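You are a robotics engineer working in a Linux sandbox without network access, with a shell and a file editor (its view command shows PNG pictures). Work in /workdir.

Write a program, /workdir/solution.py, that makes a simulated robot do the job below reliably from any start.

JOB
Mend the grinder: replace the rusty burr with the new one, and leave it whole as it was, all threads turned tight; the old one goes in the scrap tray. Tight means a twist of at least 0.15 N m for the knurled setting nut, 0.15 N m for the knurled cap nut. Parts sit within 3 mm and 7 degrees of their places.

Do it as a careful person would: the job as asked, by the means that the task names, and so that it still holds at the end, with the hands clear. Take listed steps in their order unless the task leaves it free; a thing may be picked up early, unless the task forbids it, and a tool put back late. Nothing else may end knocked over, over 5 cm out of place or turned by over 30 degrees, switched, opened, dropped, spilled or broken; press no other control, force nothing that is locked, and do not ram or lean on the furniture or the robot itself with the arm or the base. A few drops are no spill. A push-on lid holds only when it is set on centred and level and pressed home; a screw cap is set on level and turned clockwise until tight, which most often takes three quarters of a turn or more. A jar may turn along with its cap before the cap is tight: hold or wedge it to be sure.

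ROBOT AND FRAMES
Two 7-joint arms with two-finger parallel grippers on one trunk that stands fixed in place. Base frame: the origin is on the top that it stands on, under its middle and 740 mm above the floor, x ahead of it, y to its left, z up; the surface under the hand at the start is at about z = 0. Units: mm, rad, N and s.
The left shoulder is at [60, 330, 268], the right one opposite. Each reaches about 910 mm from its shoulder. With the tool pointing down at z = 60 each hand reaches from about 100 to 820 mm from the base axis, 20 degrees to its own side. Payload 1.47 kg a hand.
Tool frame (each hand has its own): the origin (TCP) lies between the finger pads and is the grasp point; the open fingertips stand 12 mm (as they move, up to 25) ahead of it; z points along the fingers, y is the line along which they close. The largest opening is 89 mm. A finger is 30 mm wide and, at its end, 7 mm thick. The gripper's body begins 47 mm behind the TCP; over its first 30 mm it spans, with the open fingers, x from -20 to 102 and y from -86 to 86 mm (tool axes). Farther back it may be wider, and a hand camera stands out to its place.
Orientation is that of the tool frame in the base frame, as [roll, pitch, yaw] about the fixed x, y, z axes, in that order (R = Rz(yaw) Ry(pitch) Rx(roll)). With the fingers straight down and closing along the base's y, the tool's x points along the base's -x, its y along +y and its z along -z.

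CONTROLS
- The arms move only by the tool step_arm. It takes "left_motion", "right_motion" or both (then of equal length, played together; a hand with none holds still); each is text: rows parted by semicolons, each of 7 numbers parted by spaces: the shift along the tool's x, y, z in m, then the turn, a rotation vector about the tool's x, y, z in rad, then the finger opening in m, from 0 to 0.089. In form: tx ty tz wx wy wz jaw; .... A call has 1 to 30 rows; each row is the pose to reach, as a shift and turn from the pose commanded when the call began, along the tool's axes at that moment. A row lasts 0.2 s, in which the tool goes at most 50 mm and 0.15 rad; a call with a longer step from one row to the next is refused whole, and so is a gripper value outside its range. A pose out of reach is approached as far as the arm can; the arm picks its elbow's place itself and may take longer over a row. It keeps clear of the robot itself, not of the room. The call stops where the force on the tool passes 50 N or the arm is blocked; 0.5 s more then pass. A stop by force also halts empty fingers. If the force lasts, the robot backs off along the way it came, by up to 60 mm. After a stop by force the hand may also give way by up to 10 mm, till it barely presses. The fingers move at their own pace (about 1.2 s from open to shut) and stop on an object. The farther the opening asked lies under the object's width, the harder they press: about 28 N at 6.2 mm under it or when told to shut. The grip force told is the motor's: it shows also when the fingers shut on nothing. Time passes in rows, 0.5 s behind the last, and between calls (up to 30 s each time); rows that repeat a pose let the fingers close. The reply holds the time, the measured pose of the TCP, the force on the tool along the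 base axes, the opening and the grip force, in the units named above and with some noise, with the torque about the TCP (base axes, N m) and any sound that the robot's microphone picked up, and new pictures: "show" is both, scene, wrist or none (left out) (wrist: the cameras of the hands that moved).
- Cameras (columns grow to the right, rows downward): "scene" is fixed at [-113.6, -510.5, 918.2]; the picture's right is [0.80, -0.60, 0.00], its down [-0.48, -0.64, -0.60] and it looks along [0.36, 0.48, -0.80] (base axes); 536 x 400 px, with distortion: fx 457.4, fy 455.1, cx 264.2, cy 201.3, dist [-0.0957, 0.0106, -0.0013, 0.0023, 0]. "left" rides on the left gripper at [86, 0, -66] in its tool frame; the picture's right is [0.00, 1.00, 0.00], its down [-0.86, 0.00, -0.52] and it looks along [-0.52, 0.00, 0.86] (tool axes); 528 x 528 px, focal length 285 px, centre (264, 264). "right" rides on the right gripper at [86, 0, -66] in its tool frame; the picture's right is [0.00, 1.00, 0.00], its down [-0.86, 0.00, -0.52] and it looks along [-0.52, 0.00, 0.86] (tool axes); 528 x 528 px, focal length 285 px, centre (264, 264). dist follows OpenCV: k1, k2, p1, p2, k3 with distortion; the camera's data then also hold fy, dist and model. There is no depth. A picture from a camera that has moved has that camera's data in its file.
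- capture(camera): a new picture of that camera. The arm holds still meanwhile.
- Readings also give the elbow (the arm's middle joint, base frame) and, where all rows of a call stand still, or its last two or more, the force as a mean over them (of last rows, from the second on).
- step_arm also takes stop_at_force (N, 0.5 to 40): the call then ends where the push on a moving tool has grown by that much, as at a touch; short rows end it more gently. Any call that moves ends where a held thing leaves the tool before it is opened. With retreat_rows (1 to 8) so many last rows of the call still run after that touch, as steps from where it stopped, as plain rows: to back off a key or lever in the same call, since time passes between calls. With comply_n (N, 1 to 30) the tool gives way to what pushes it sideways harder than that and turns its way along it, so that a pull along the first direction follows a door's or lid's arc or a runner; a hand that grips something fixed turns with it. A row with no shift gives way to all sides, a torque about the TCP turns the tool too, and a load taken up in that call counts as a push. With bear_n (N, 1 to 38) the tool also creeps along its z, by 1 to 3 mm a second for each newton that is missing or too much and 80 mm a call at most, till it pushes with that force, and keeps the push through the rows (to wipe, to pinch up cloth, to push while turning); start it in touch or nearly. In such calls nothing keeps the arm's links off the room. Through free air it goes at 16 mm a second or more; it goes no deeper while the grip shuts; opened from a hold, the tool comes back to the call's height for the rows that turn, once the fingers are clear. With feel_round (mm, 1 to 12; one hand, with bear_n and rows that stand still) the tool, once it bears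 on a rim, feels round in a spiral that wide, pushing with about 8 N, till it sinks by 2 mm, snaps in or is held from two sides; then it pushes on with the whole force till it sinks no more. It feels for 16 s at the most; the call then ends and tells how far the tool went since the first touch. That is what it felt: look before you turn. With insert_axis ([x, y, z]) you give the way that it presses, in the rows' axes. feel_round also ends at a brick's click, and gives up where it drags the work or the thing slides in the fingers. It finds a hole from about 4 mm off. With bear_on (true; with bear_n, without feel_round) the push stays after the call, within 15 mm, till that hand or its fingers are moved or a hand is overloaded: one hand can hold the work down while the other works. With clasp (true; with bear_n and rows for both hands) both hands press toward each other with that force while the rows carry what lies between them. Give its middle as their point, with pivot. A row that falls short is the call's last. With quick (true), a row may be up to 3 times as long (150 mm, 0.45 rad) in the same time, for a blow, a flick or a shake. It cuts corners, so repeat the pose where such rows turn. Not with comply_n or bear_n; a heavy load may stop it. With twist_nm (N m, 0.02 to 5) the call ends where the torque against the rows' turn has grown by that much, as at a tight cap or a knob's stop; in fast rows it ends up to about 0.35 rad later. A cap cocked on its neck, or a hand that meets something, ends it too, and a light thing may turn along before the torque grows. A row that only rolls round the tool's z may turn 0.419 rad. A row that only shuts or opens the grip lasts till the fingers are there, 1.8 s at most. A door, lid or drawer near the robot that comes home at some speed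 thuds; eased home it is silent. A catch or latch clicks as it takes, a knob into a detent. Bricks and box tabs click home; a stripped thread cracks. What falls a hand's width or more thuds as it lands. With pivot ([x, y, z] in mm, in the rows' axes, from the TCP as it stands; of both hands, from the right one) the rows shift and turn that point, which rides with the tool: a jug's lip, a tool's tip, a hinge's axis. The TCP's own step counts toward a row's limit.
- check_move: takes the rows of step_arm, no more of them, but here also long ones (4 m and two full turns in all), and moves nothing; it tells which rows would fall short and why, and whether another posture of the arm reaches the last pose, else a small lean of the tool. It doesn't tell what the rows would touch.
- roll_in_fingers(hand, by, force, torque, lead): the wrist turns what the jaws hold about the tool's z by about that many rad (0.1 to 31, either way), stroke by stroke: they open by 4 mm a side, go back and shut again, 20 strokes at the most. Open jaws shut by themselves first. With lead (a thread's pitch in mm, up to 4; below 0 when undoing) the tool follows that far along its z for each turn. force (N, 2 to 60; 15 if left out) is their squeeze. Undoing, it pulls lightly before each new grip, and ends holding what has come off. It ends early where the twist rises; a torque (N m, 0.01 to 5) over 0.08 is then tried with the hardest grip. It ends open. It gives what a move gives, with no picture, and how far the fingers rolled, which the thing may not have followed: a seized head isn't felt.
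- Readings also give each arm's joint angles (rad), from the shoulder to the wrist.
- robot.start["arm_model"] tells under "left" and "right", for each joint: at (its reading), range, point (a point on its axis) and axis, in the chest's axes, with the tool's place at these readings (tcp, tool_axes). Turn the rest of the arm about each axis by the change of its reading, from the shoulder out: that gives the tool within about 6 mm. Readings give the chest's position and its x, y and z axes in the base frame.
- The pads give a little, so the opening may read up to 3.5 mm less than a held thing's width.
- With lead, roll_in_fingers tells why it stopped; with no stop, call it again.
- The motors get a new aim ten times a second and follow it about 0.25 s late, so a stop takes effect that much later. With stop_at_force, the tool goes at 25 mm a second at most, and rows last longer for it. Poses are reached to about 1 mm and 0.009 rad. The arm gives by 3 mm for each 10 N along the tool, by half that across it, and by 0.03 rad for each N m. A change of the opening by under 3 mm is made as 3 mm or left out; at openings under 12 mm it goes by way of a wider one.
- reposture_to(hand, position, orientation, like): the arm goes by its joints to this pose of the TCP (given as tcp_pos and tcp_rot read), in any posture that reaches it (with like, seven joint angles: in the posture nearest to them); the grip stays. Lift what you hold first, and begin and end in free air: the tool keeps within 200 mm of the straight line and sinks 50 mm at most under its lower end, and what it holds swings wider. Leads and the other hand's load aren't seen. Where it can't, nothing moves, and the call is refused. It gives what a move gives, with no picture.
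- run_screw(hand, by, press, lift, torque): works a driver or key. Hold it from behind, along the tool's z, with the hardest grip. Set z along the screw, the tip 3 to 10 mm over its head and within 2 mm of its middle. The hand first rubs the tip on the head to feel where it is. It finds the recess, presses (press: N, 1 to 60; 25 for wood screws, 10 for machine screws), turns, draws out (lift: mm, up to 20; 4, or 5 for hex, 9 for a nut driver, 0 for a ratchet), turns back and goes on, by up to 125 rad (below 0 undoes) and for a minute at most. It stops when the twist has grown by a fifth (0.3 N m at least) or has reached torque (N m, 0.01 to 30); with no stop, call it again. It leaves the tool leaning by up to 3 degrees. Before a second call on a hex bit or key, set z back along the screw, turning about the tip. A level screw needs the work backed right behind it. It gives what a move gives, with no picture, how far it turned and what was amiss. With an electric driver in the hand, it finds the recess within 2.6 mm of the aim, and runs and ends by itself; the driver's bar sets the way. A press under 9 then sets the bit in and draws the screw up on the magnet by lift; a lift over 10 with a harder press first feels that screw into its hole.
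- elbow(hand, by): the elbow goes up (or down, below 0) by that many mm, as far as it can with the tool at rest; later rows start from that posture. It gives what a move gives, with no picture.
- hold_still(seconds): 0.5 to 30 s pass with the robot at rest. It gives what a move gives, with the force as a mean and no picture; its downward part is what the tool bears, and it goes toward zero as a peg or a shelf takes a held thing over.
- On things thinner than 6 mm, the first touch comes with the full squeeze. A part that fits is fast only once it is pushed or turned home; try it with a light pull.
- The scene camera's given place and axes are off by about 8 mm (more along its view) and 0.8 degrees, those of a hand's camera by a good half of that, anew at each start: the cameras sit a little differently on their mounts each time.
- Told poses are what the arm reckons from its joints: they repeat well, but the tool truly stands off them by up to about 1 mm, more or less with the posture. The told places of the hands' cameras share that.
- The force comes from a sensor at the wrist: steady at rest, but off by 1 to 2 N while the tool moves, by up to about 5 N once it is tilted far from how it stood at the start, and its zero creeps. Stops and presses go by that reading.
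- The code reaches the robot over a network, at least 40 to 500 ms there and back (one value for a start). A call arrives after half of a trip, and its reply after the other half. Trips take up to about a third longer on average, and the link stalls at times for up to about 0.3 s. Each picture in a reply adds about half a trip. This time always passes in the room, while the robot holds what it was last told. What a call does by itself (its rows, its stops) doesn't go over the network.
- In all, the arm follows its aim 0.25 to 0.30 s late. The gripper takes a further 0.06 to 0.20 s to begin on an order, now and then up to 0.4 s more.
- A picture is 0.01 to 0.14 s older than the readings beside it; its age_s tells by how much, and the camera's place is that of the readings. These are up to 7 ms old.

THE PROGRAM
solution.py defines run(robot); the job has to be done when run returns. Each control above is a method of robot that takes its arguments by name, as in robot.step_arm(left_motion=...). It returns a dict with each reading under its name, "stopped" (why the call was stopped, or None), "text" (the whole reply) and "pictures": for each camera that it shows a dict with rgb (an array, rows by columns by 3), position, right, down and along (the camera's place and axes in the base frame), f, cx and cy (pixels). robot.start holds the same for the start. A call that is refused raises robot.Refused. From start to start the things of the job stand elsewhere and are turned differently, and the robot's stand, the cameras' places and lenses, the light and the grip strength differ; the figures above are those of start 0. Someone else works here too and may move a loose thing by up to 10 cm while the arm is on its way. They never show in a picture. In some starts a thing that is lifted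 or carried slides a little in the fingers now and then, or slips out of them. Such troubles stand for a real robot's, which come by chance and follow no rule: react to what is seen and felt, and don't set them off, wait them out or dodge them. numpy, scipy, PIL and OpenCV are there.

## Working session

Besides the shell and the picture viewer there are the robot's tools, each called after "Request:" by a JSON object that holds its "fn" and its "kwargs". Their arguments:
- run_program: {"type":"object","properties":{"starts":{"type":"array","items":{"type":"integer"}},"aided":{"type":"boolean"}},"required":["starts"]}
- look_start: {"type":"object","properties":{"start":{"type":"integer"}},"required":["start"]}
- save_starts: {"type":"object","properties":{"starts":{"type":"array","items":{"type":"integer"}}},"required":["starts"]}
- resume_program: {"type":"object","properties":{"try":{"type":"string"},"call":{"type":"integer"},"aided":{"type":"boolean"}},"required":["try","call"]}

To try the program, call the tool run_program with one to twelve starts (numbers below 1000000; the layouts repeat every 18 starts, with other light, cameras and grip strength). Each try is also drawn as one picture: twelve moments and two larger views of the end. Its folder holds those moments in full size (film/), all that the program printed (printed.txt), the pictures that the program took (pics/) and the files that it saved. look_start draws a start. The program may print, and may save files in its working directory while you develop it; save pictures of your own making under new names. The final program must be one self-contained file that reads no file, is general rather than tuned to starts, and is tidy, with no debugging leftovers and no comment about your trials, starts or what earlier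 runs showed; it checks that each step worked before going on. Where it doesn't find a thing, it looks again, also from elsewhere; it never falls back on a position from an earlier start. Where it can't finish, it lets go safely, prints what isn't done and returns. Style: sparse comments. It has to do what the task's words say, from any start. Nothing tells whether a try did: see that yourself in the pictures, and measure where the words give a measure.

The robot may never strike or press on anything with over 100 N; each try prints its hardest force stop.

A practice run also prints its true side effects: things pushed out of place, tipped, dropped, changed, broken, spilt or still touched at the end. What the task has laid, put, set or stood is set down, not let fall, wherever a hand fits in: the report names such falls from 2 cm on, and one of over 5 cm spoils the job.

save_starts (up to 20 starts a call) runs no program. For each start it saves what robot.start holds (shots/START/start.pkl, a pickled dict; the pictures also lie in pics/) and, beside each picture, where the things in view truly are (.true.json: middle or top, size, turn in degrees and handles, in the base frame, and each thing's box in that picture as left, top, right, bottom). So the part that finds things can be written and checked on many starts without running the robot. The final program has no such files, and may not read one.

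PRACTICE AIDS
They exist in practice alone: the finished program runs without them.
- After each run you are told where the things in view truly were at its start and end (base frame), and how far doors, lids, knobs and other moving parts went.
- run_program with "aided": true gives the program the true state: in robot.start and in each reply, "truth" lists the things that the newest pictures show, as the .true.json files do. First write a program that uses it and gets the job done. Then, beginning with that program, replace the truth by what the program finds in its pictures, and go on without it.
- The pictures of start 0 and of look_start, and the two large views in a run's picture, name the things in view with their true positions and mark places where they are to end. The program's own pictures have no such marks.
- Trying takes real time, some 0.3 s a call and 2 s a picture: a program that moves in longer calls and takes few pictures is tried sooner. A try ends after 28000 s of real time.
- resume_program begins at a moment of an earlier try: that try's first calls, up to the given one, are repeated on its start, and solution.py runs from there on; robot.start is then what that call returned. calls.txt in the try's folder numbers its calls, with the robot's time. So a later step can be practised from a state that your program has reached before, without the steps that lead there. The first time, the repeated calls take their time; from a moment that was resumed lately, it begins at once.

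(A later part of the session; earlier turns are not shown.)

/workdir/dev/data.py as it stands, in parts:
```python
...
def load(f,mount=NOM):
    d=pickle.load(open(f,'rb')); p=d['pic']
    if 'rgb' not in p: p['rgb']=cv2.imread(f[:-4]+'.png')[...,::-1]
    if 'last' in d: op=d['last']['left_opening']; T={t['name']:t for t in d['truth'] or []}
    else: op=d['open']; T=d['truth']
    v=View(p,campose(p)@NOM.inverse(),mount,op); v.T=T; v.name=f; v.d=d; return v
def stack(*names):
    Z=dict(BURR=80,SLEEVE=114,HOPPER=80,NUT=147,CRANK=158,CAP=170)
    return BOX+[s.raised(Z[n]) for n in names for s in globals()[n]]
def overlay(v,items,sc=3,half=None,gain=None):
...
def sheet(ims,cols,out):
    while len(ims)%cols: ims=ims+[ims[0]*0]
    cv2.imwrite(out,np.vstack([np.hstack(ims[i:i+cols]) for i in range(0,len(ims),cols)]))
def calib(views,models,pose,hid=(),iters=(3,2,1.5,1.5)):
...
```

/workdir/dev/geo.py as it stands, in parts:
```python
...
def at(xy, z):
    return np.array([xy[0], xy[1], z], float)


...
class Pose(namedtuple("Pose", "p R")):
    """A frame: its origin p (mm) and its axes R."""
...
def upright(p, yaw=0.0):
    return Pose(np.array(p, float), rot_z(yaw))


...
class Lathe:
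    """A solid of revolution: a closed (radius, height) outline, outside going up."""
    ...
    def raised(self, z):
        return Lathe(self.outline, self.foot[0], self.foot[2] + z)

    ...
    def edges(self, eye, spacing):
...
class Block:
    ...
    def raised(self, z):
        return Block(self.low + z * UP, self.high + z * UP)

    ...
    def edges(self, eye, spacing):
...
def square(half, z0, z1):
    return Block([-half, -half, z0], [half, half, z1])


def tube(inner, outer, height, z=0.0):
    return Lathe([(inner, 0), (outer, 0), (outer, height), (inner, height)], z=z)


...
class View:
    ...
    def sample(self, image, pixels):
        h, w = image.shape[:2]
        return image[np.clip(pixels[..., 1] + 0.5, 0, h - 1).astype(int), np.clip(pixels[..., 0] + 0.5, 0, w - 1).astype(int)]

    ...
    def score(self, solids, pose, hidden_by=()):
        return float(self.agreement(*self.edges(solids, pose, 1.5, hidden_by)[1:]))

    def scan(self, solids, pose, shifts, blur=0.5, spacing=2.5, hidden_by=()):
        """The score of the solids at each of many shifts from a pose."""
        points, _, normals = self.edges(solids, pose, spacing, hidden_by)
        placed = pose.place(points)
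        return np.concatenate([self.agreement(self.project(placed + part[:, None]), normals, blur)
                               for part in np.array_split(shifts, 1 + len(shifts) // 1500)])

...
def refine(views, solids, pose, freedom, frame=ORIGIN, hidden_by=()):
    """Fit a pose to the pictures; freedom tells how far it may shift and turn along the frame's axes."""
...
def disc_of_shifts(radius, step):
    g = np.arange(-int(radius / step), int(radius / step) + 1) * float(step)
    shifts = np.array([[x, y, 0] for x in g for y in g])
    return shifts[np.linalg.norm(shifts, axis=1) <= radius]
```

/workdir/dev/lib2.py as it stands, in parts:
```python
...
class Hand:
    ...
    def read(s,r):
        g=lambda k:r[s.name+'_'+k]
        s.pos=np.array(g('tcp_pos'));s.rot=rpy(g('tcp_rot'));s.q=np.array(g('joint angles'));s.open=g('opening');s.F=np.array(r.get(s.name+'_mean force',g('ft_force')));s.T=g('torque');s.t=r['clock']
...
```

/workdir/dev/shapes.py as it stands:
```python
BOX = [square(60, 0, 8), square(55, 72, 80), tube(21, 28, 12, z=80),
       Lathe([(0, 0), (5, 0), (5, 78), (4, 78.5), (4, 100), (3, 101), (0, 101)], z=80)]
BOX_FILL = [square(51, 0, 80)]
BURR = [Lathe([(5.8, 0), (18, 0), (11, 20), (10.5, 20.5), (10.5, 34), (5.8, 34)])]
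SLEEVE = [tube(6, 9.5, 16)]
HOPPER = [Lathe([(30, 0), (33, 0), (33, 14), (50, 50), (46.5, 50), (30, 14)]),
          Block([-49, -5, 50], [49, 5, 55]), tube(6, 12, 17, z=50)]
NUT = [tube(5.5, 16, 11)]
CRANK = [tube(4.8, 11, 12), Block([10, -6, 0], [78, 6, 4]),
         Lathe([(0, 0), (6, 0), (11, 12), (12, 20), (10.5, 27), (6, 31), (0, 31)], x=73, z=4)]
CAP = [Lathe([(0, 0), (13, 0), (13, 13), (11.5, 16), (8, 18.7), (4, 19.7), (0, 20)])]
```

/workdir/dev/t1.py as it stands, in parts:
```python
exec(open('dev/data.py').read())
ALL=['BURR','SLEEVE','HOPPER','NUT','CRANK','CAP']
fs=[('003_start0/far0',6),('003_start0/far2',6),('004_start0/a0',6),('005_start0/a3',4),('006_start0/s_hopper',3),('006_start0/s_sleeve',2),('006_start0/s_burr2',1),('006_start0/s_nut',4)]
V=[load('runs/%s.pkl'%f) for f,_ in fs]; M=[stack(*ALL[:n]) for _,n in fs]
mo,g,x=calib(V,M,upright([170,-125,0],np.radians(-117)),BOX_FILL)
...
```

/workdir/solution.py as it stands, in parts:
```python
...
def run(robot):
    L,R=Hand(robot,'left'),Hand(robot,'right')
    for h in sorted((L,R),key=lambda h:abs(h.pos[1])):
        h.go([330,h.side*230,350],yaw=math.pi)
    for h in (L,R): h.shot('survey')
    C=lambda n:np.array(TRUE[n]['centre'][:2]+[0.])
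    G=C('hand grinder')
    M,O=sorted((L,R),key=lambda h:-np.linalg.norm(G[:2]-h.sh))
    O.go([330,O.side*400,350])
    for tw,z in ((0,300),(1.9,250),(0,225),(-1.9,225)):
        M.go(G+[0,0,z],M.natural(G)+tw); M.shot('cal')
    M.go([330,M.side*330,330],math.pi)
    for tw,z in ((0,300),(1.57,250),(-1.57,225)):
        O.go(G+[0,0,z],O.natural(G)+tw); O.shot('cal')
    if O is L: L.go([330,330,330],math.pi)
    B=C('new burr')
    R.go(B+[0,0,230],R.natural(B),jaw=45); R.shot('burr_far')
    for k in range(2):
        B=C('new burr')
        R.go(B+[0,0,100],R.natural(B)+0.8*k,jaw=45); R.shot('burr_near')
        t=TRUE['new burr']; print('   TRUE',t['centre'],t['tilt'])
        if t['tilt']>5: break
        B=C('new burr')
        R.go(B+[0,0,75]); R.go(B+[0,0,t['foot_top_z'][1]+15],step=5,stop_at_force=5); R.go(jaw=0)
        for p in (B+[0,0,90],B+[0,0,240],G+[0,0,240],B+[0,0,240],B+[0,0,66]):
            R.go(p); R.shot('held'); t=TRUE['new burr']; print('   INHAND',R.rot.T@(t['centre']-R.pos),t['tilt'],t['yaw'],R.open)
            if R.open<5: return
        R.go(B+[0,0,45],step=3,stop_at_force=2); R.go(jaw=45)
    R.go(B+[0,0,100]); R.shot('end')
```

View /workdir/v/a.png

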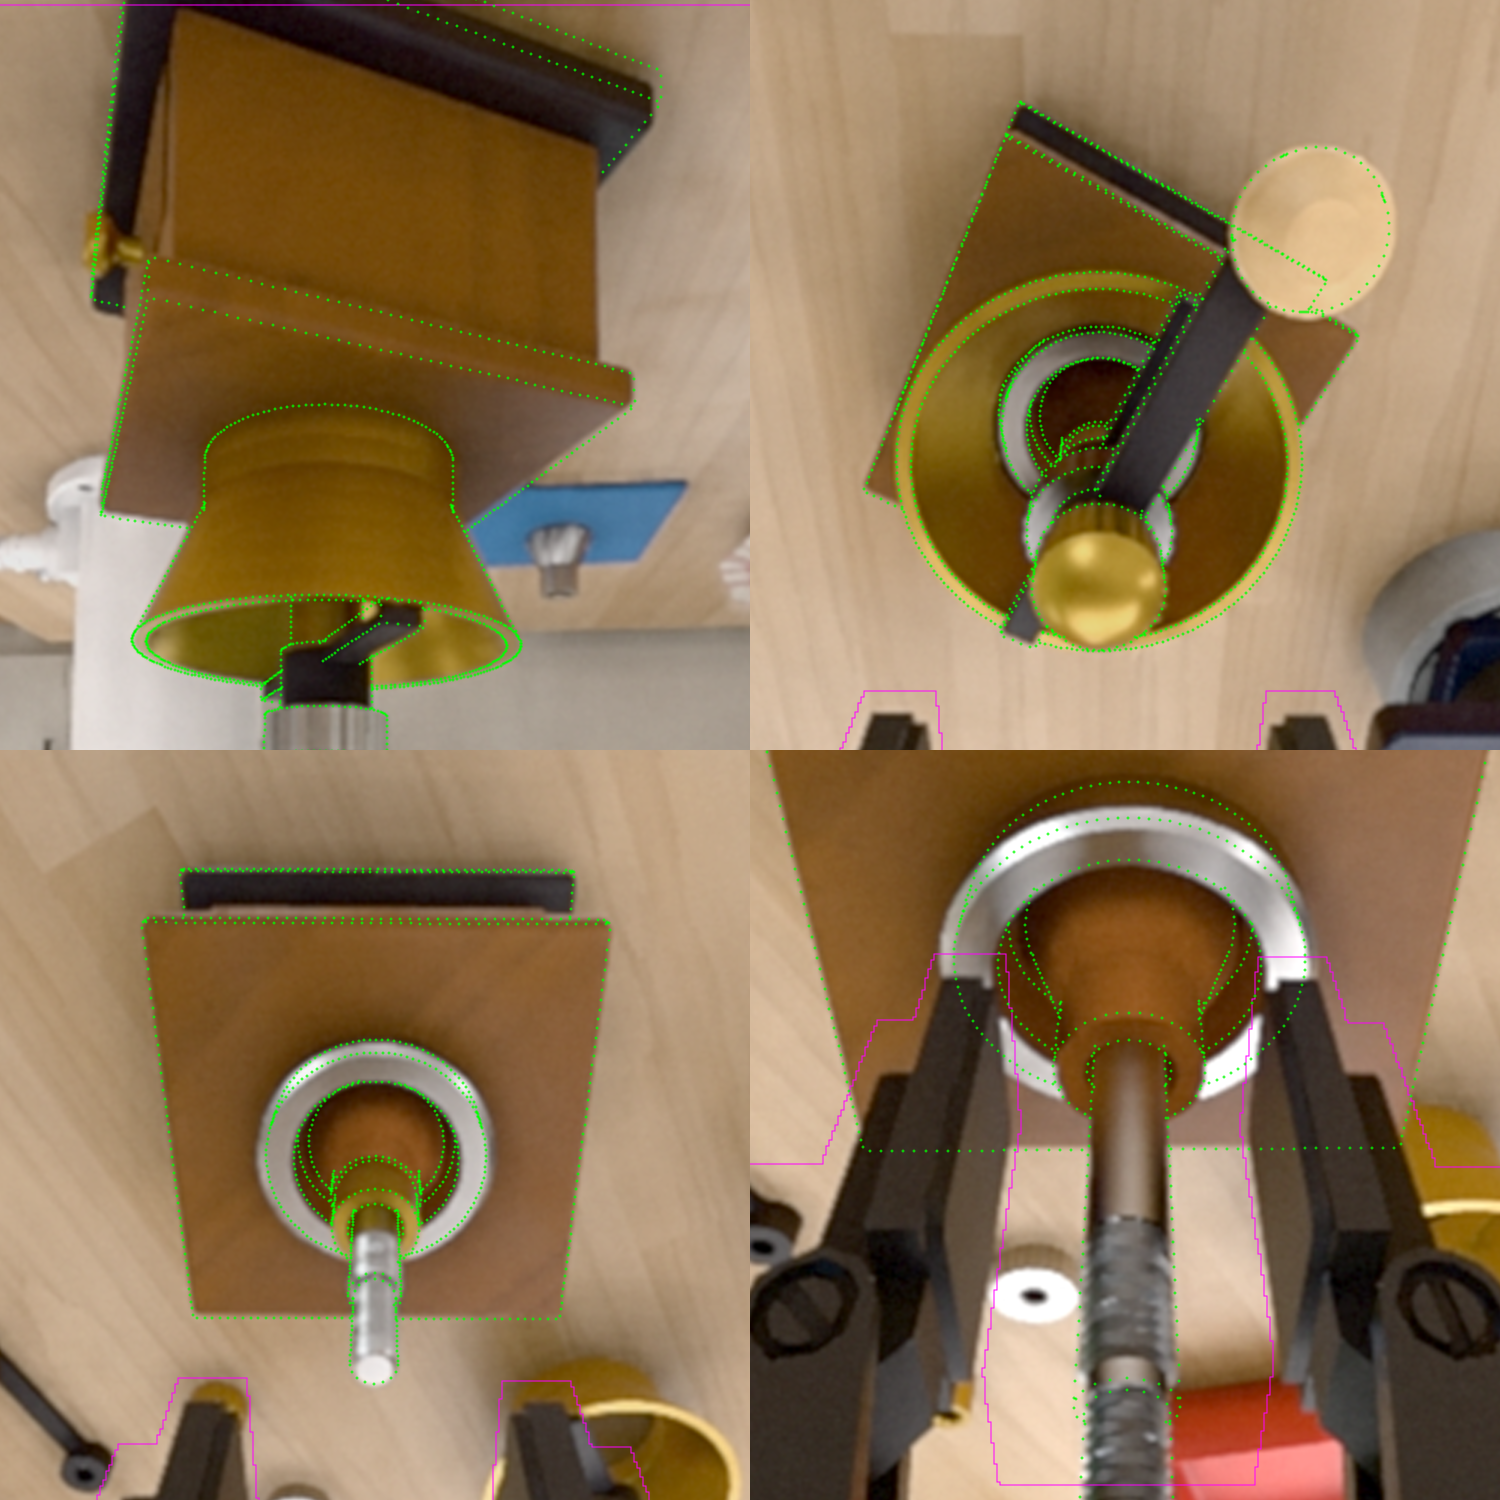

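```bash
cd /workdir; cat > dev/t2.py <<'EOF'
exec(open('dev/data.py').read())
import json
D=dict(base=60,baseh=8,top=55,ri=21,ro=29,rc=1.2,rh=12,s1=4.8,s2=4,sz=77,tipc=0.8,tipz=101,
 bh=5.8,b0=18,bc=11.5,bz=20,bn=10.5,slh=6,slr=9.5,hr=50,hi=46.5,hz=50,h0=33,hk=14,hin=30,brw=5,brl=49,brh=5,hubr=12,hubh=6,nr=16,nh=5.5,
 cr=11,ch=4.8,aw=6,a0=2,a1=6,kx=73,kr=12,kz=24,k1=10.5,k1z=31,kt=6,k0=7,c1=13,c1z=13,c2=11.5,c3=8,c4=4)
if os.path.exists('dev/dims.json'): D.update(json.load(open('dev/dims.json')))
def build(D):
    g=type('o',(),D); S={}
    S['BOX']=[square(g.base,0,g.baseh),square(g.top,72,80),Lathe([(g.ri,0),(g.ro,0),(g.ro,g.rh-g.rc),(g.ro-g.rc,g.rh),(g.ri,g.rh)],z=80),
       Lathe([(0,0),(g.s1,0),(g.s1,g.sz),(g.s2,g.sz+0.8),(g.s2,g.tipz-g.tipc),(g.s2-g.tipc,g.tipz),(0,g.tipz)],z=80)]
    S['BURR']=[Lathe([(g.bh,0),(g.b0,0),(g.bc,g.bz),(g.bn,g.bz+0.1),(g.bn,34),(g.bh,34)])]
    S['SLEEVE']=[tube(g.slh,g.slr,16)]
    S['HOPPER']=[Lathe([(g.hin,0),(g.h0,0),(g.h0,g.hk),(g.hr,g.hz),(g.hi,g.hz),(g.hin,g.hk)]),Block([-g.brl,-g.brw,g.hz],[g.brl,g.brw,g.hz+g.brh]),tube(g.hubh,g.hubr,17,z=50)]
    S['NUT']=[tube(g.nh,g.nr,11)]
    S['CRANK']=[tube(g.ch,g.cr,12),Block([10,-g.aw,g.a0],[g.kx+5,g.aw,g.a1]),Lathe([(0,g.a1),(g.k0,g.a1),(g.kr,g.kz),(g.k1,g.k1z),(g.kt,35),(0,35)],x=g.kx)]
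    S['CAP']=[Lathe([(0,0),(g.c1,0),(g.c1,g.c1z),(g.c2,16),(g.c3,18.7),(g.c4,19.7),(0,20)])]
    return S
Z=dict(BURR=80,SLEEVE=114,HOPPER=80,NUT=147,CRANK=158,CAP=170); ALL=list(Z)
def model(S,k):
    if isinstance(k,str): return S[k]
    return S['BOX']+[s.raised(Z[n]) for n in ALL[:k] for s in S[n]]
def strength(v,m,pose,hid):
    _,px,n=v.edges(m,pose,1.5,hid)
    ok=v.sample(v.open,px)>0; px,n=px[ok],n[ok]
    L=np.stack([px-0.5*n,px+0.5*n],1).astype(np.float32)
    t=cv2.remap(v.tone,L[...,0],L[...,1],cv2.INTER_CUBIC)**2
    return np.sqrt(np.linalg.norm(t[:,0]-t[:,1],axis=1)).mean()*(1 if hid else 0.4)
groups=[]
fs=[('003_start0/far0',6),('003_start0/far2',6),('004_start0/a0',6),('004_start0/a1',6),('005_start0/a3',4),('006_start0/s_hopper',3),('006_start0/s_sleeve',2),('006_start0/s_burr2',1),('006_start0/s_nut',4),('007_start0/on_hopper',2),('006_start0/h_burr',0)]
groups.append(([load('runs/%s.pkl'%f) for f,_ in fs],[k for _,k in fs],upright([170,-125,0],np.radians(-117))))
for s in (17,5,13):
    V=[load(f) for f in sorted(glob.glob('runs/008_start%d/*_r_cal.pkl'%s))][-3:]; t=V[0].T['hand grinder']
    groups.append((V,[6]*3,upright(at(t['centre'],0),np.radians(t['yaw']))))
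loose=[(0,'006_start0/p_crank','CRANK',[369.3,-20,0],-88),(0,'005_start0/a5','CAP',[301,-20,0],0),(0,'006_start0/p_setting','NUT',[300,50,0],0),(0,'006_start0/p_hopper','HOPPER',[160,60,0],-90),(0,'006_start0/p_sleeve','SLEEVE',[369,99,0],0),
 (0,'006_start0/h_sleeve','SLEEVE',[170,-126,191],0),(0,'006_start0/h_burr','BURR',[170,-124,189],0),(0,'006_start0/h_nut','NUT',[170,-125,194],0),(0,'006_start0/h_hopper','HOPPER',[169,-125,199],-117),(0,'005_start0/a3','CAP',[170,-125,204],0),
 (1,'008_start17/11_r_burr_near','BURR',[215,-428,6],0),(2,'008_start5/11_r_burr_near','BURR',[265,-178,6],0),(3,'008_start13/11_r_burr_near','BURR',[215,-178,6],0),(1,'008_start17/12_r_held','BURR',[215,-428,41],0),(3,'008_start13/12_r_held','BURR',[215,-178,41],0)]
for rnd in range(2):
    S=build(D); items=[]; mos=[]
    for V,K,g in groups:
        mo,g,x=calib(V,[model(S,k) for k in K],g,BOX_FILL); mos.append(mo); items+=[(v,k,g,BOX_FILL) for v,k in zip(V,K)]
        print(x*[1,1,1,57,57,57],g.p,round(np.degrees(g.yaw),1))
    for gi,f,k,p,yaw in loose:
        v=load('runs/%s.pkl'%f,mos[gi]); P=upright(p,np.radians(yaw)); sh=disc_of_shifts(4,0.5); P=Pose(P.p+sh[v.scan(S[k],P,sh,spacing=1.5).argmax()],P.R)
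        P=refine([v],S[k],P,[3,3,0.01 if p[2]<10 else 0.2,0,0,0.05]); items.append((v,k,P,()))
        if rnd: print(k,P.p-p,round(v.score(S[k],P),2),end=';')
    for key in D:
        a,b=build(D),build({**D,key:D[key]+0.5})
        sig=lambda L:[s.outline.tobytes()+s.foot.tobytes() if isinstance(s,Lathe) else s.low.tobytes()+s.high.tobytes() for s in L]
        part=[n for n in a if sig(a[n])!=sig(b[n])][0]
        use=[it for it in items if it[1]==part or (not isinstance(it[1],str) and (part=='BOX' or it[1]>ALL.index(part)))]
        if part!='BOX': use=[it for it in use if isinstance(it[1],str) or it[1]<=ALL.index(part)+2 or 'far' in it[0].name or part=='HOPPER']
        use=use[::2] if len(use)>14 else use
        ds=np.array([-1.2,-.6,-.3,0,.3,.6,1.2])*(1 if rnd==0 else 0.5); sc=[]
        for d in ds:
            Sx=build({**D,key:D[key]+d}); sc.append(sum(strength(v,model(Sx,k),P,h) for v,k,P,h in use))
        if D[key]+ds[np.argmax(sc)]>0.1: D[key]=round(D[key]+ds[np.argmax(sc)],2)
    print(); print({k:float(x) for k,x in D.items()})
json.dump(D,open('dev/dims.json','w'))
S=build(D)
sheet([overlay(v,[(S[k],P)],4,170) for v,k,P,_ in items if isinstance(k,str)],5,'v/a.png')
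sheet([overlay(items[i][0],[(model(S,items[i][1]),items[i][2],BOX_FILL)],3,400) for i in (1,7)],2,'v/b.png')
EOF
time python3 dev/t2.py
```

```text
[-2.04 -0.15  0.36 -0.33  0.42 -0.74] [ 169.94 -125.93   -0.22] -116.4
[-4.47  1.65  9.99 -0.09  0.26 -0.43] [ 256.38 -216.      0.04] -16.4
[ 1.51 -3.03  4.67  0.24  0.67  0.05] [352.42 160.25   0.  ] -71.3
[-4.38 -0.78  5.41 -0.42 -0.31 -0.26] [177.37 126.51   0.01] -33.2

{'base': 59.7, 'baseh': 9.2, 'top': 55.6, 'ri': 21.6, 'ro': 28.7, 'rc': 0.6, 'rh': 13.2, 's1': 5.1, 's2': 4.3, 'sz': 75.8, 'tipc': 1.4, 'tipz': 101.0, 'bh': 6.4, 'b0': 18.0, 'bc': 10.9, 'bz': 19.4, 'bn': 10.8, 'slh': 6.3, 'slr': 9.5, 'hr': 50.0, 'hi': 46.5, 'hz': 50.0, 'h0': 34.2, 'hk': 12.8, 'hin': 28.8, 'brw': 5.0, 'brl': 48.4, 'brh': 4.7, 'hubr': 11.7, 'hubh': 6.3, 'nr': 16.0, 'nh': 5.8, 'cr': 11.0, 'ch': 4.8, 'aw': 6.0, 'a0': 1.4, 'a1': 4.8, 'kx': 71.8, 'kr': 12.0, 'kz': 23.7, 'k1': 10.5, 'k1z': 31.6, 'kt': 7.2, 'k0': 5.8, 'c1': 13.0, 'c1z': 13.0, 'c2': 11.5, 'c3': 8.0, 'c4': 3.4}
[-1.5   0.34  0.04 -0.24  0.31 -0.59] [ 169.94 -125.92   -0.06] -116.6
[-4.56  1.87  9.81 -0.1   0.32 -0.25] [ 256.41 -216.      0.05] -16.6
[ 1.78 -2.9   4.71  0.26  0.61  0.12] [352.39 160.2    0.01] -71.5
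[-4.19 -0.78  5.46 -0.35 -0.37 -0.38] [177.39 126.5    0.  ] -33.1
CRANK [-0.24 -0.63 -0.  ] 0.77;CAP [-0.6  -0.79  0.  ] 0.92;NUT [-0.09 -0.55  0.  ] 0.76;HOPPER [-0.57 -0.57  0.  ] 0.75;SLEEVE [ 0.03 -0.74  0.  ] 0.82;SLEEVE [-0.02  0.35  0.25] 0.9;BURR [ 0.1  -0.42  0.11] 0.65;NUT [ 0.26 -1.41  0.25] 0.72;HOPPER [ 0.38 -0.62 -0.06] 0.65;CAP [-0.57 -1.4   0.05] 0.66;BURR [ 0.92  0.29 -0.  ] 0.54;BURR [-0.69  1.13 -0.  ] 0.58;BURR [-0.05  0.88 -0.  ] 0.55;BURR [ 0.64  0.08 -0.09] 0.76;BURR [-0.49  0.36 -0.06] 0.76;
{'base': 59.7, 'baseh': 9.05, 'top': 55.75, 'ri': 21.75, 'ro': 28.55, 'rc': 0.3, 'rh': 13.5, 's1': 5.25, 's2': 4.3, 'sz': 75.65, 'tipc': 1.4, 'tipz': 101.0, 'bh': 6.55, 'b0': 18.15, 'bc': 10.9, 'bz': 20.0, 'bn': 10.8, 'slh': 6.45, 'slr': 9.5, 'hr': 50.0, 'hi': 46.65, 'hz': 50.0, 'h0': 34.5, 'hk': 13.4, 'hin': 28.2, 'brw': 5.0, 'brl': 48.7, 'brh': 4.55, 'hubr': 11.7, 'hubh': 6.45, 'nr': 16.15, 'nh': 5.8, 'cr': 10.85, 'ch': 4.8, 'aw': 6.0, 'a0': 1.1, 'a1': 4.2, 'kx': 72.1, 'kr': 12.3, 'kz': 23.55, 'k1': 10.65, 'k1z': 31.6, 'kt': 6.6, 'k0': 5.5, 'c1': 13.15, 'c1z': 13.0, 'c2': 11.5, 'c3': 8.0, 'c4': 3.4}<string>:96: RuntimeWarning: invalid value encountered in divide

real	9m18.670s
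user	9m18.493s
sys	0m1.700s
```

View /workdir/v/a.png

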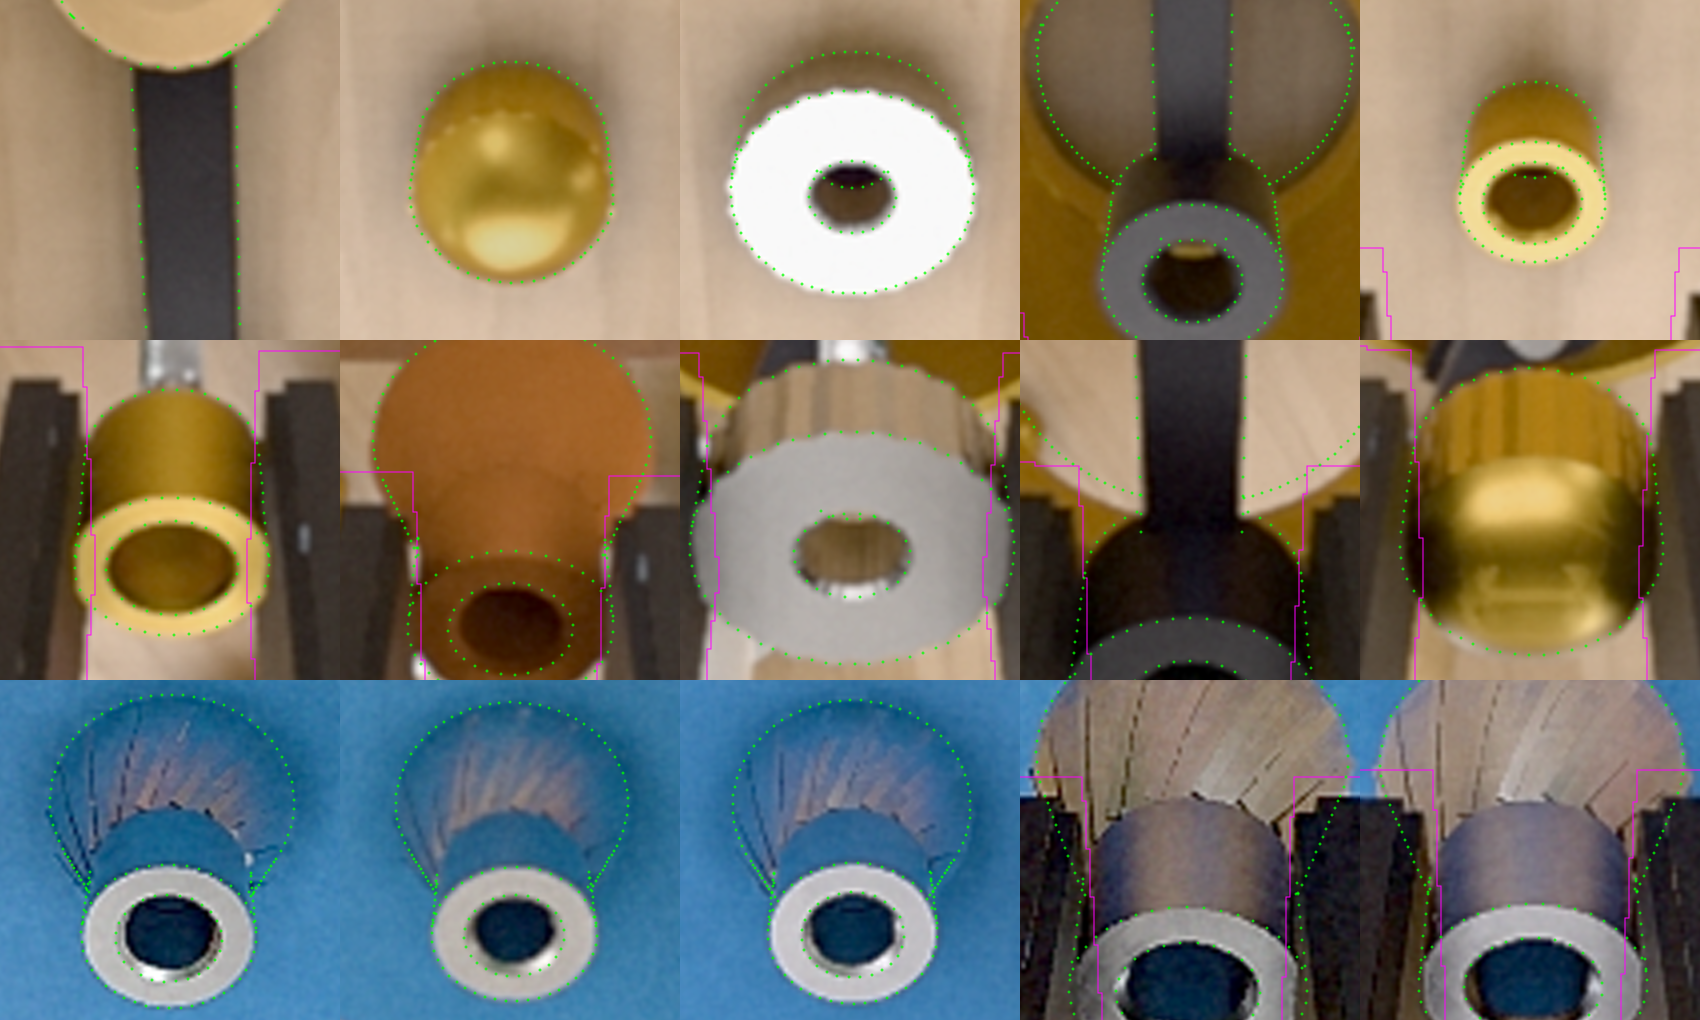

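```bash
cd /workdir; ls; ls dev runs; cat dev/geo.py
```

```text
dev
pics
runs
shots
solution.py
start0
v
dev:
data.py
dims.json
geo.py
lib0.py
lib1.py
lib2.py
m0.pkl
mont.py
shapes.py
t1.py
t2.py

runs:
002_start0
003_start0
004_start0
005_start0
006_start0
007_start0
008_start11
008_start13
008_start16
008_start17
008_start5
008_start8
import math
from collections import namedtuple

import cv2
import numpy as np
from scipy.optimize import least_squares
from scipy.spatial.transform import Rotation

PI = math.pi
UP = np.array([0.0, 0.0, 1.0])


def wrap(angle, period=2 * PI):
    return (angle + period / 2) % period - period / 2


def turn(vector):
    return Rotation.from_rotvec(vector).as_matrix()


def rot_z(angle):
    return turn([0, 0, angle])


def rot_y(angle):
    return turn([0, angle, 0])


def at(xy, z):
    return np.array([xy[0], xy[1], z], float)


def flat_distance(a, b):
    return math.hypot(a[0] - b[0], a[1] - b[1])


class Pose(namedtuple("Pose", "p R")):
    """A frame: its origin p (mm) and its axes R."""

    def __matmul__(self, other):
        return Pose(self.p + self.R @ other.p, self.R @ other.R)

    def inverse(self):
        return Pose(-self.R.T @ self.p, self.R.T)

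    def place(self, points):
        return np.asarray(points, float) @ self.R.T + self.p

    def local(self, points):
        return (np.asarray(points, float) - self.p) @ self.R

    def nudged(self, by):
        return Pose(self.p + by[:3], turn(by[3:]) @ self.R)

    @property
    def yaw(self):
        return math.atan2(self.R[1, 0], self.R[0, 0])

    @property
    def tilt(self):
        return math.acos(np.clip(self.R[2, 2], -1, 1))


def upright(p, yaw=0.0):
    return Pose(np.array(p, float), rot_z(yaw))


ORIGIN = upright([0, 0, 0])


# ---------------------------------------------------------------- shapes

class Lathe:
    """A solid of revolution: a closed (radius, height) outline, outside going up."""

    def __init__(self, outline, x=0.0, z=0.0):
        self.outline = np.array(outline, float)
        self.foot = np.array([x, 0.0, z])
        mask = np.zeros((int(self.outline[:, 1].max() * 4) + 8, int(self.outline[:, 0].max() * 4) + 8), np.uint8)
        cv2.fillPoly(mask, [np.round(self.outline * 4 + [0, 3]).astype(np.int32)], 1)
        self.mask = cv2.erode(mask, np.ones((5, 5), np.uint8)) > 0

    def raised(self, z):
        return Lathe(self.outline, self.foot[0], self.foot[2] + z)

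    def contains(self, points):
        q = points - self.foot
        row = np.clip(q[..., 2] * 4 + 3.5, 0, self.mask.shape[0] - 1).astype(int)
        col = np.minimum(np.hypot(q[..., 0], q[..., 1]) * 4 + 0.5, self.mask.shape[1] - 1).astype(int)
        return self.mask[row, col]

    def edges(self, eye, spacing):
        eye = eye - self.foot
        reach, bearing = math.hypot(eye[0], eye[1]) + 1e-6, math.atan2(eye[1], eye[0])
        sides = np.roll(self.outline, -1, 0) - self.outline
        normals = sides[:, ::-1] * [1, -1] / np.linalg.norm(sides, axis=1)[:, None]
        for i, (r, z) in enumerate(self.outline):
            if r > 0:
                a = np.linspace(0, 2 * PI, max(16, int(2 * PI * r / spacing)), endpoint=False)
                before, after = (n[0] * (reach * np.cos(a - bearing) - r) + n[1] * (eye[2] - z) > 0
                                 for n in (normals[i - 1], normals[i]))
                a = a[(before | after) if normals[i - 1] @ normals[i] < 0.6 else (before != after)]
                yield (np.c_[r * np.cos(a), r * np.sin(a), z + 0 * a] + self.foot,
                       np.c_[-np.sin(a), np.cos(a), 0 * a])
            if normals[i, 0] > 0.05:
                c = (r - normals[i, 1] * (eye[2] - z) / normals[i, 0]) / reach
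                n = max(1, round(np.linalg.norm(sides[i]) / spacing))
                line = self.outline[i] + np.outer((np.arange(n) + 0.5) / n, sides[i])
                for a in (bearing + math.acos(c), bearing - math.acos(c)) if abs(c) < 1 else ():
                    spoke = np.array([[math.cos(a), math.sin(a), 0], UP])
                    yield line @ spoke + self.foot, np.tile(sides[i] @ spoke / np.linalg.norm(sides[i]), (n, 1))


class Block:
    def __init__(self, low, high):
        self.low, self.high = np.array(low, float), np.array(high, float)

    def raised(self, z):
        return Block(self.low + z * UP, self.high + z * UP)

    def contains(self, points):
        return np.all((points > self.low + 0.5) & (points < self.high - 0.5), axis=-1)

    def corners(self):
        return np.array([[x, y, z] for x in (self.low[0], self.high[0])
                         for y in (self.low[1], self.high[1]) for z in (self.low[2], self.high[2])])

    def edges(self, eye, spacing):
        for k in range(3):
            n = int((self.high[k] - self.low[k]) / spacing / 1.5)
            line = np.outer((np.arange(n) + 0.5) / max(n, 1), np.eye(3)[k] * (self.high - self.low))
            for corner in self.corners():
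                facing = np.where(corner == self.low, eye < corner, eye > corner)
                if corner[k] == self.low[k] and np.delete(facing, k).any():
                    yield corner + line, np.tile(np.eye(3)[k], (n, 1))


def visible_edges(solids, eye, spacing=2.0, hidden_by=()):
    """Points and tangents of the edges and outlines that an eye sees, in the solids' frame."""
    found = [e for solid in solids for e in solid.edges(eye, spacing)]
    points, tangents = (np.vstack(x) for x in zip(*found))
    rays = eye - points
    rays /= np.linalg.norm(rays, axis=1)[:, None]
    steps = np.r_[0, np.arange(1, 16, 1.0), np.arange(16, 130, 2.0)]
    probes = points[:, None] + rays[:, None] * steps[:, None]
    clear = ~np.any([s.contains(probes).any(axis=1) for s in (*solids, *hidden_by)], axis=0)
    return points[clear], tangents[clear]


def square(half, z0, z1):
    return Block([-half, -half, z0], [half, half, z1])


def tube(inner, outer, height, z=0.0):
    return Lathe([(inner, 0), (outer, 0), (outer, height), (inner, height)], z=z)


def fingertip(opening):
    """How far the fingertips stand ahead of the TCP."""
    return math.sqrt(55 ** 2 - (opening / 2 - 8.9) ** 2) - 29.5


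def finger_blocks(opening):
    """The fingers and their links in the tool frame, padded outward."""
    tip, gap = fingertip(opening), opening / 2
    blocks = []
    for inner, outer, half, z0, z1 in ((gap - 0.3, gap + 8.5, 16, tip - 20, tip + 1),
                                       (gap - 0.3, gap + 13, 16, tip - 45, tip - 12),
                                       (gap - 0.3, gap + 25, 19, tip - 62, tip - 36),
                                       (min(gap, 12), gap + 48, 19, -50, tip - 52)):
        blocks += [Block([-half, inner, z0], [half, outer, z1]), Block([-half, -outer, z0], [half, -inner, z1])]
    return blocks


# ---------------------------------------------------------------- pictures

class View:
    """A hand camera's picture, with the poses of the camera and the tool."""

    def __init__(self, picture, tool, mount, opening):
        self.rgb = np.asarray(picture["rgb"], np.float32)
        self.f, self.centre = picture["f"], np.array([picture["cx"], picture["cy"]]) - 0.5
        self.tool, self.opening = tool, opening
        tone = np.sqrt(self.rgb / max(np.percentile(self.rgb[:300].mean(axis=2), 70), 20.0) + 0.01)
        self.tone = cv2.GaussianBlur(tone, (0, 0), 0.8)
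        self.fields = {}
        self.set_mount(mount)

    def set_mount(self, mount):
        self.camera = self.tool @ mount
        self.open = np.ones(self.rgb.shape[:2], np.uint8)
        for block in finger_blocks(self.opening):
            hull = cv2.convexHull(np.round(self.project(self.tool.place(block.corners()))).astype(np.int32))
            cv2.fillConvexPoly(self.open, hull, 0)
        self.open[470:] = self.open[:3] = self.open[:, :3] = self.open[:, -3:] = 0

    def project(self, points, camera=None):
        q = (camera or self.camera).local(points)
        return q[..., :2] / np.maximum(q[..., 2:], 1.0) * self.f + self.centre

    def on_level(self, pixels, z):
        pixels = np.asarray(pixels, float)
        rays = np.concatenate([(pixels - self.centre) / self.f, np.ones_like(pixels[..., :1])], -1) @ self.camera.R.T
        return self.camera.p + rays * (z - self.camera.p[2]) / np.minimum(rays[..., 2:], -1e-3)

    def sample(self, image, pixels):
        h, w = image.shape[:2]
        return image[np.clip(pixels[..., 1] + 0.5, 0, h - 1).astype(int), np.clip(pixels[..., 0] + 0.5, 0, w - 1).astype(int)]

    def shows(self, points):
        return self.sample(self.open, self.project(points)) > 0

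    def field(self, blur):
        """Edge direction at each pixel as a doubled angle; near unit length on a clear edge."""
        if blur not in self.fields:
            smooth = cv2.GaussianBlur(self.tone, (0, 0), blur)
            gx, gy = (cv2.Sobel(smooth, cv2.CV_32F, *d) / 8 for d in ((1, 0), (0, 1)))
            xx, yy, xy = (gx * gx).sum(2), (gy * gy).sum(2), (gx * gy).sum(2)
            floor = (0.035 / math.hypot(blur, 1.2)) ** 2
            self.fields[blur] = ((xx - yy + 2j * xy) / (xx + yy + floor)).astype(np.complex64)
        return self.fields[blur]

    def edges(self, solids, pose, spacing=2.0, hidden_by=()):
        """The visible edge points in the solids' frame, their pixels and their normals in the picture."""
        points, tangents = visible_edges(solids, pose.local(self.camera.p), spacing, hidden_by)
        pixels = self.project(pose.place(points))
        along = self.project(pose.place(points + 0.2 * tangents)) - pixels
        normals = along[:, ::-1] * [1, -1] / (np.linalg.norm(along, axis=1)[:, None] + 1e-9)
        return points, pixels, normals

    def agreement(self, pixels, normals, blur=0.5):
        """How well the picture's edges run as the given ones do, from about 0 to 1."""
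        wanted = (normals[:, 0] - 1j * normals[:, 1]) ** 2
        seen = self.sample(self.open, pixels)
        total = ((self.sample(self.field(blur), pixels) * wanted).real * seen).sum(-1)
        return total / np.maximum(seen.sum(-1), 0.6 * len(normals) + 1e-9)

    def score(self, solids, pose, hidden_by=()):
        return float(self.agreement(*self.edges(solids, pose, 1.5, hidden_by)[1:]))

    def scan(self, solids, pose, shifts, blur=0.5, spacing=2.5, hidden_by=()):
        """The score of the solids at each of many shifts from a pose."""
        points, _, normals = self.edges(solids, pose, spacing, hidden_by)
        placed = pose.place(points)
        return np.concatenate([self.agreement(self.project(placed + part[:, None]), normals, blur)
                               for part in np.array_split(shifts, 1 + len(shifts) // 1500)])

    def match(self, solids, pose, reach, hidden_by=()):
        """For each edge point, the nearest strong edge across it in the picture."""
        points, pixels, normals = self.edges(solids, pose, 1.5, hidden_by)
        steps = np.arange(-reach - 1.5, reach + 1.6, 0.5)
        line = (pixels[:, None] + normals[:, None] * steps[:, None]).astype(np.float32)
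        if not len(line):
            return points, pixels, normals, np.zeros(0)
        tones = cv2.remap(self.tone, line[..., 0], line[..., 1], cv2.INTER_CUBIC) ** 2
        slope = np.linalg.norm(tones[:, 2:] - tones[:, :-2], axis=2)
        a, b, c = slope[:, :-2], slope[:, 1:-1], slope[:, 2:]
        steps = steps[2:-2]
        merit = np.where((b >= a) & (b > c), np.sqrt(b) * np.exp(-0.5 * (steps / reach) ** 2), 0)
        rows, best = np.arange(len(b)), merit.argmax(axis=1)
        a, b, c = a[rows, best], b[rows, best], c[rows, best]
        offset = steps[best] + 0.25 * (a - c) / np.minimum(a - 2 * b + c, -1e-9)
        good = (merit[rows, best] > 0) & self.sample(self.open, line).all(axis=1)
        pixels = pixels + normals * np.clip(offset, -reach, reach)[:, None]
        return points[good], pixels[good], normals[good], (b / np.hypot(b, 0.04))[good] ** 2


def misfit(view, matches, pose, camera=None):
    points, pixels, normals, weights = matches
    r = ((view.project(pose.place(points), camera) - pixels) * normals).sum(axis=1)
    return weights * np.sign(r) * np.sqrt(np.log1p((r / 0.6) ** 2))


def refine(views, solids, pose, freedom, frame=ORIGIN, hidden_by=()):
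    """Fit a pose to the pictures; freedom tells how far it may shift and turn along the frame's axes."""
    start, freedom, x = frame.inverse() @ pose, np.array(freedom, float), np.zeros(6)
    for reach in (3.0, 2.0, 1.5):
        matches = [v.match(solids, pose, reach, hidden_by) for v in views]

        def residuals(x):
            trial = frame @ start.nudged(x * freedom)
            return np.concatenate([x] + [misfit(v, m, trial) for v, m in zip(views, matches)])

        x = least_squares(residuals, x, method="lm", max_nfev=80).x
        pose = frame @ start.nudged(x * freedom)
    return pose


def disc_of_shifts(radius, step):
    g = np.arange(-int(radius / step), int(radius / step) + 1) * float(step)
    shifts = np.array([[x, y, 0] for x in g for y in g])
    return shifts[np.linalg.norm(shifts, axis=1) <= radius]
```

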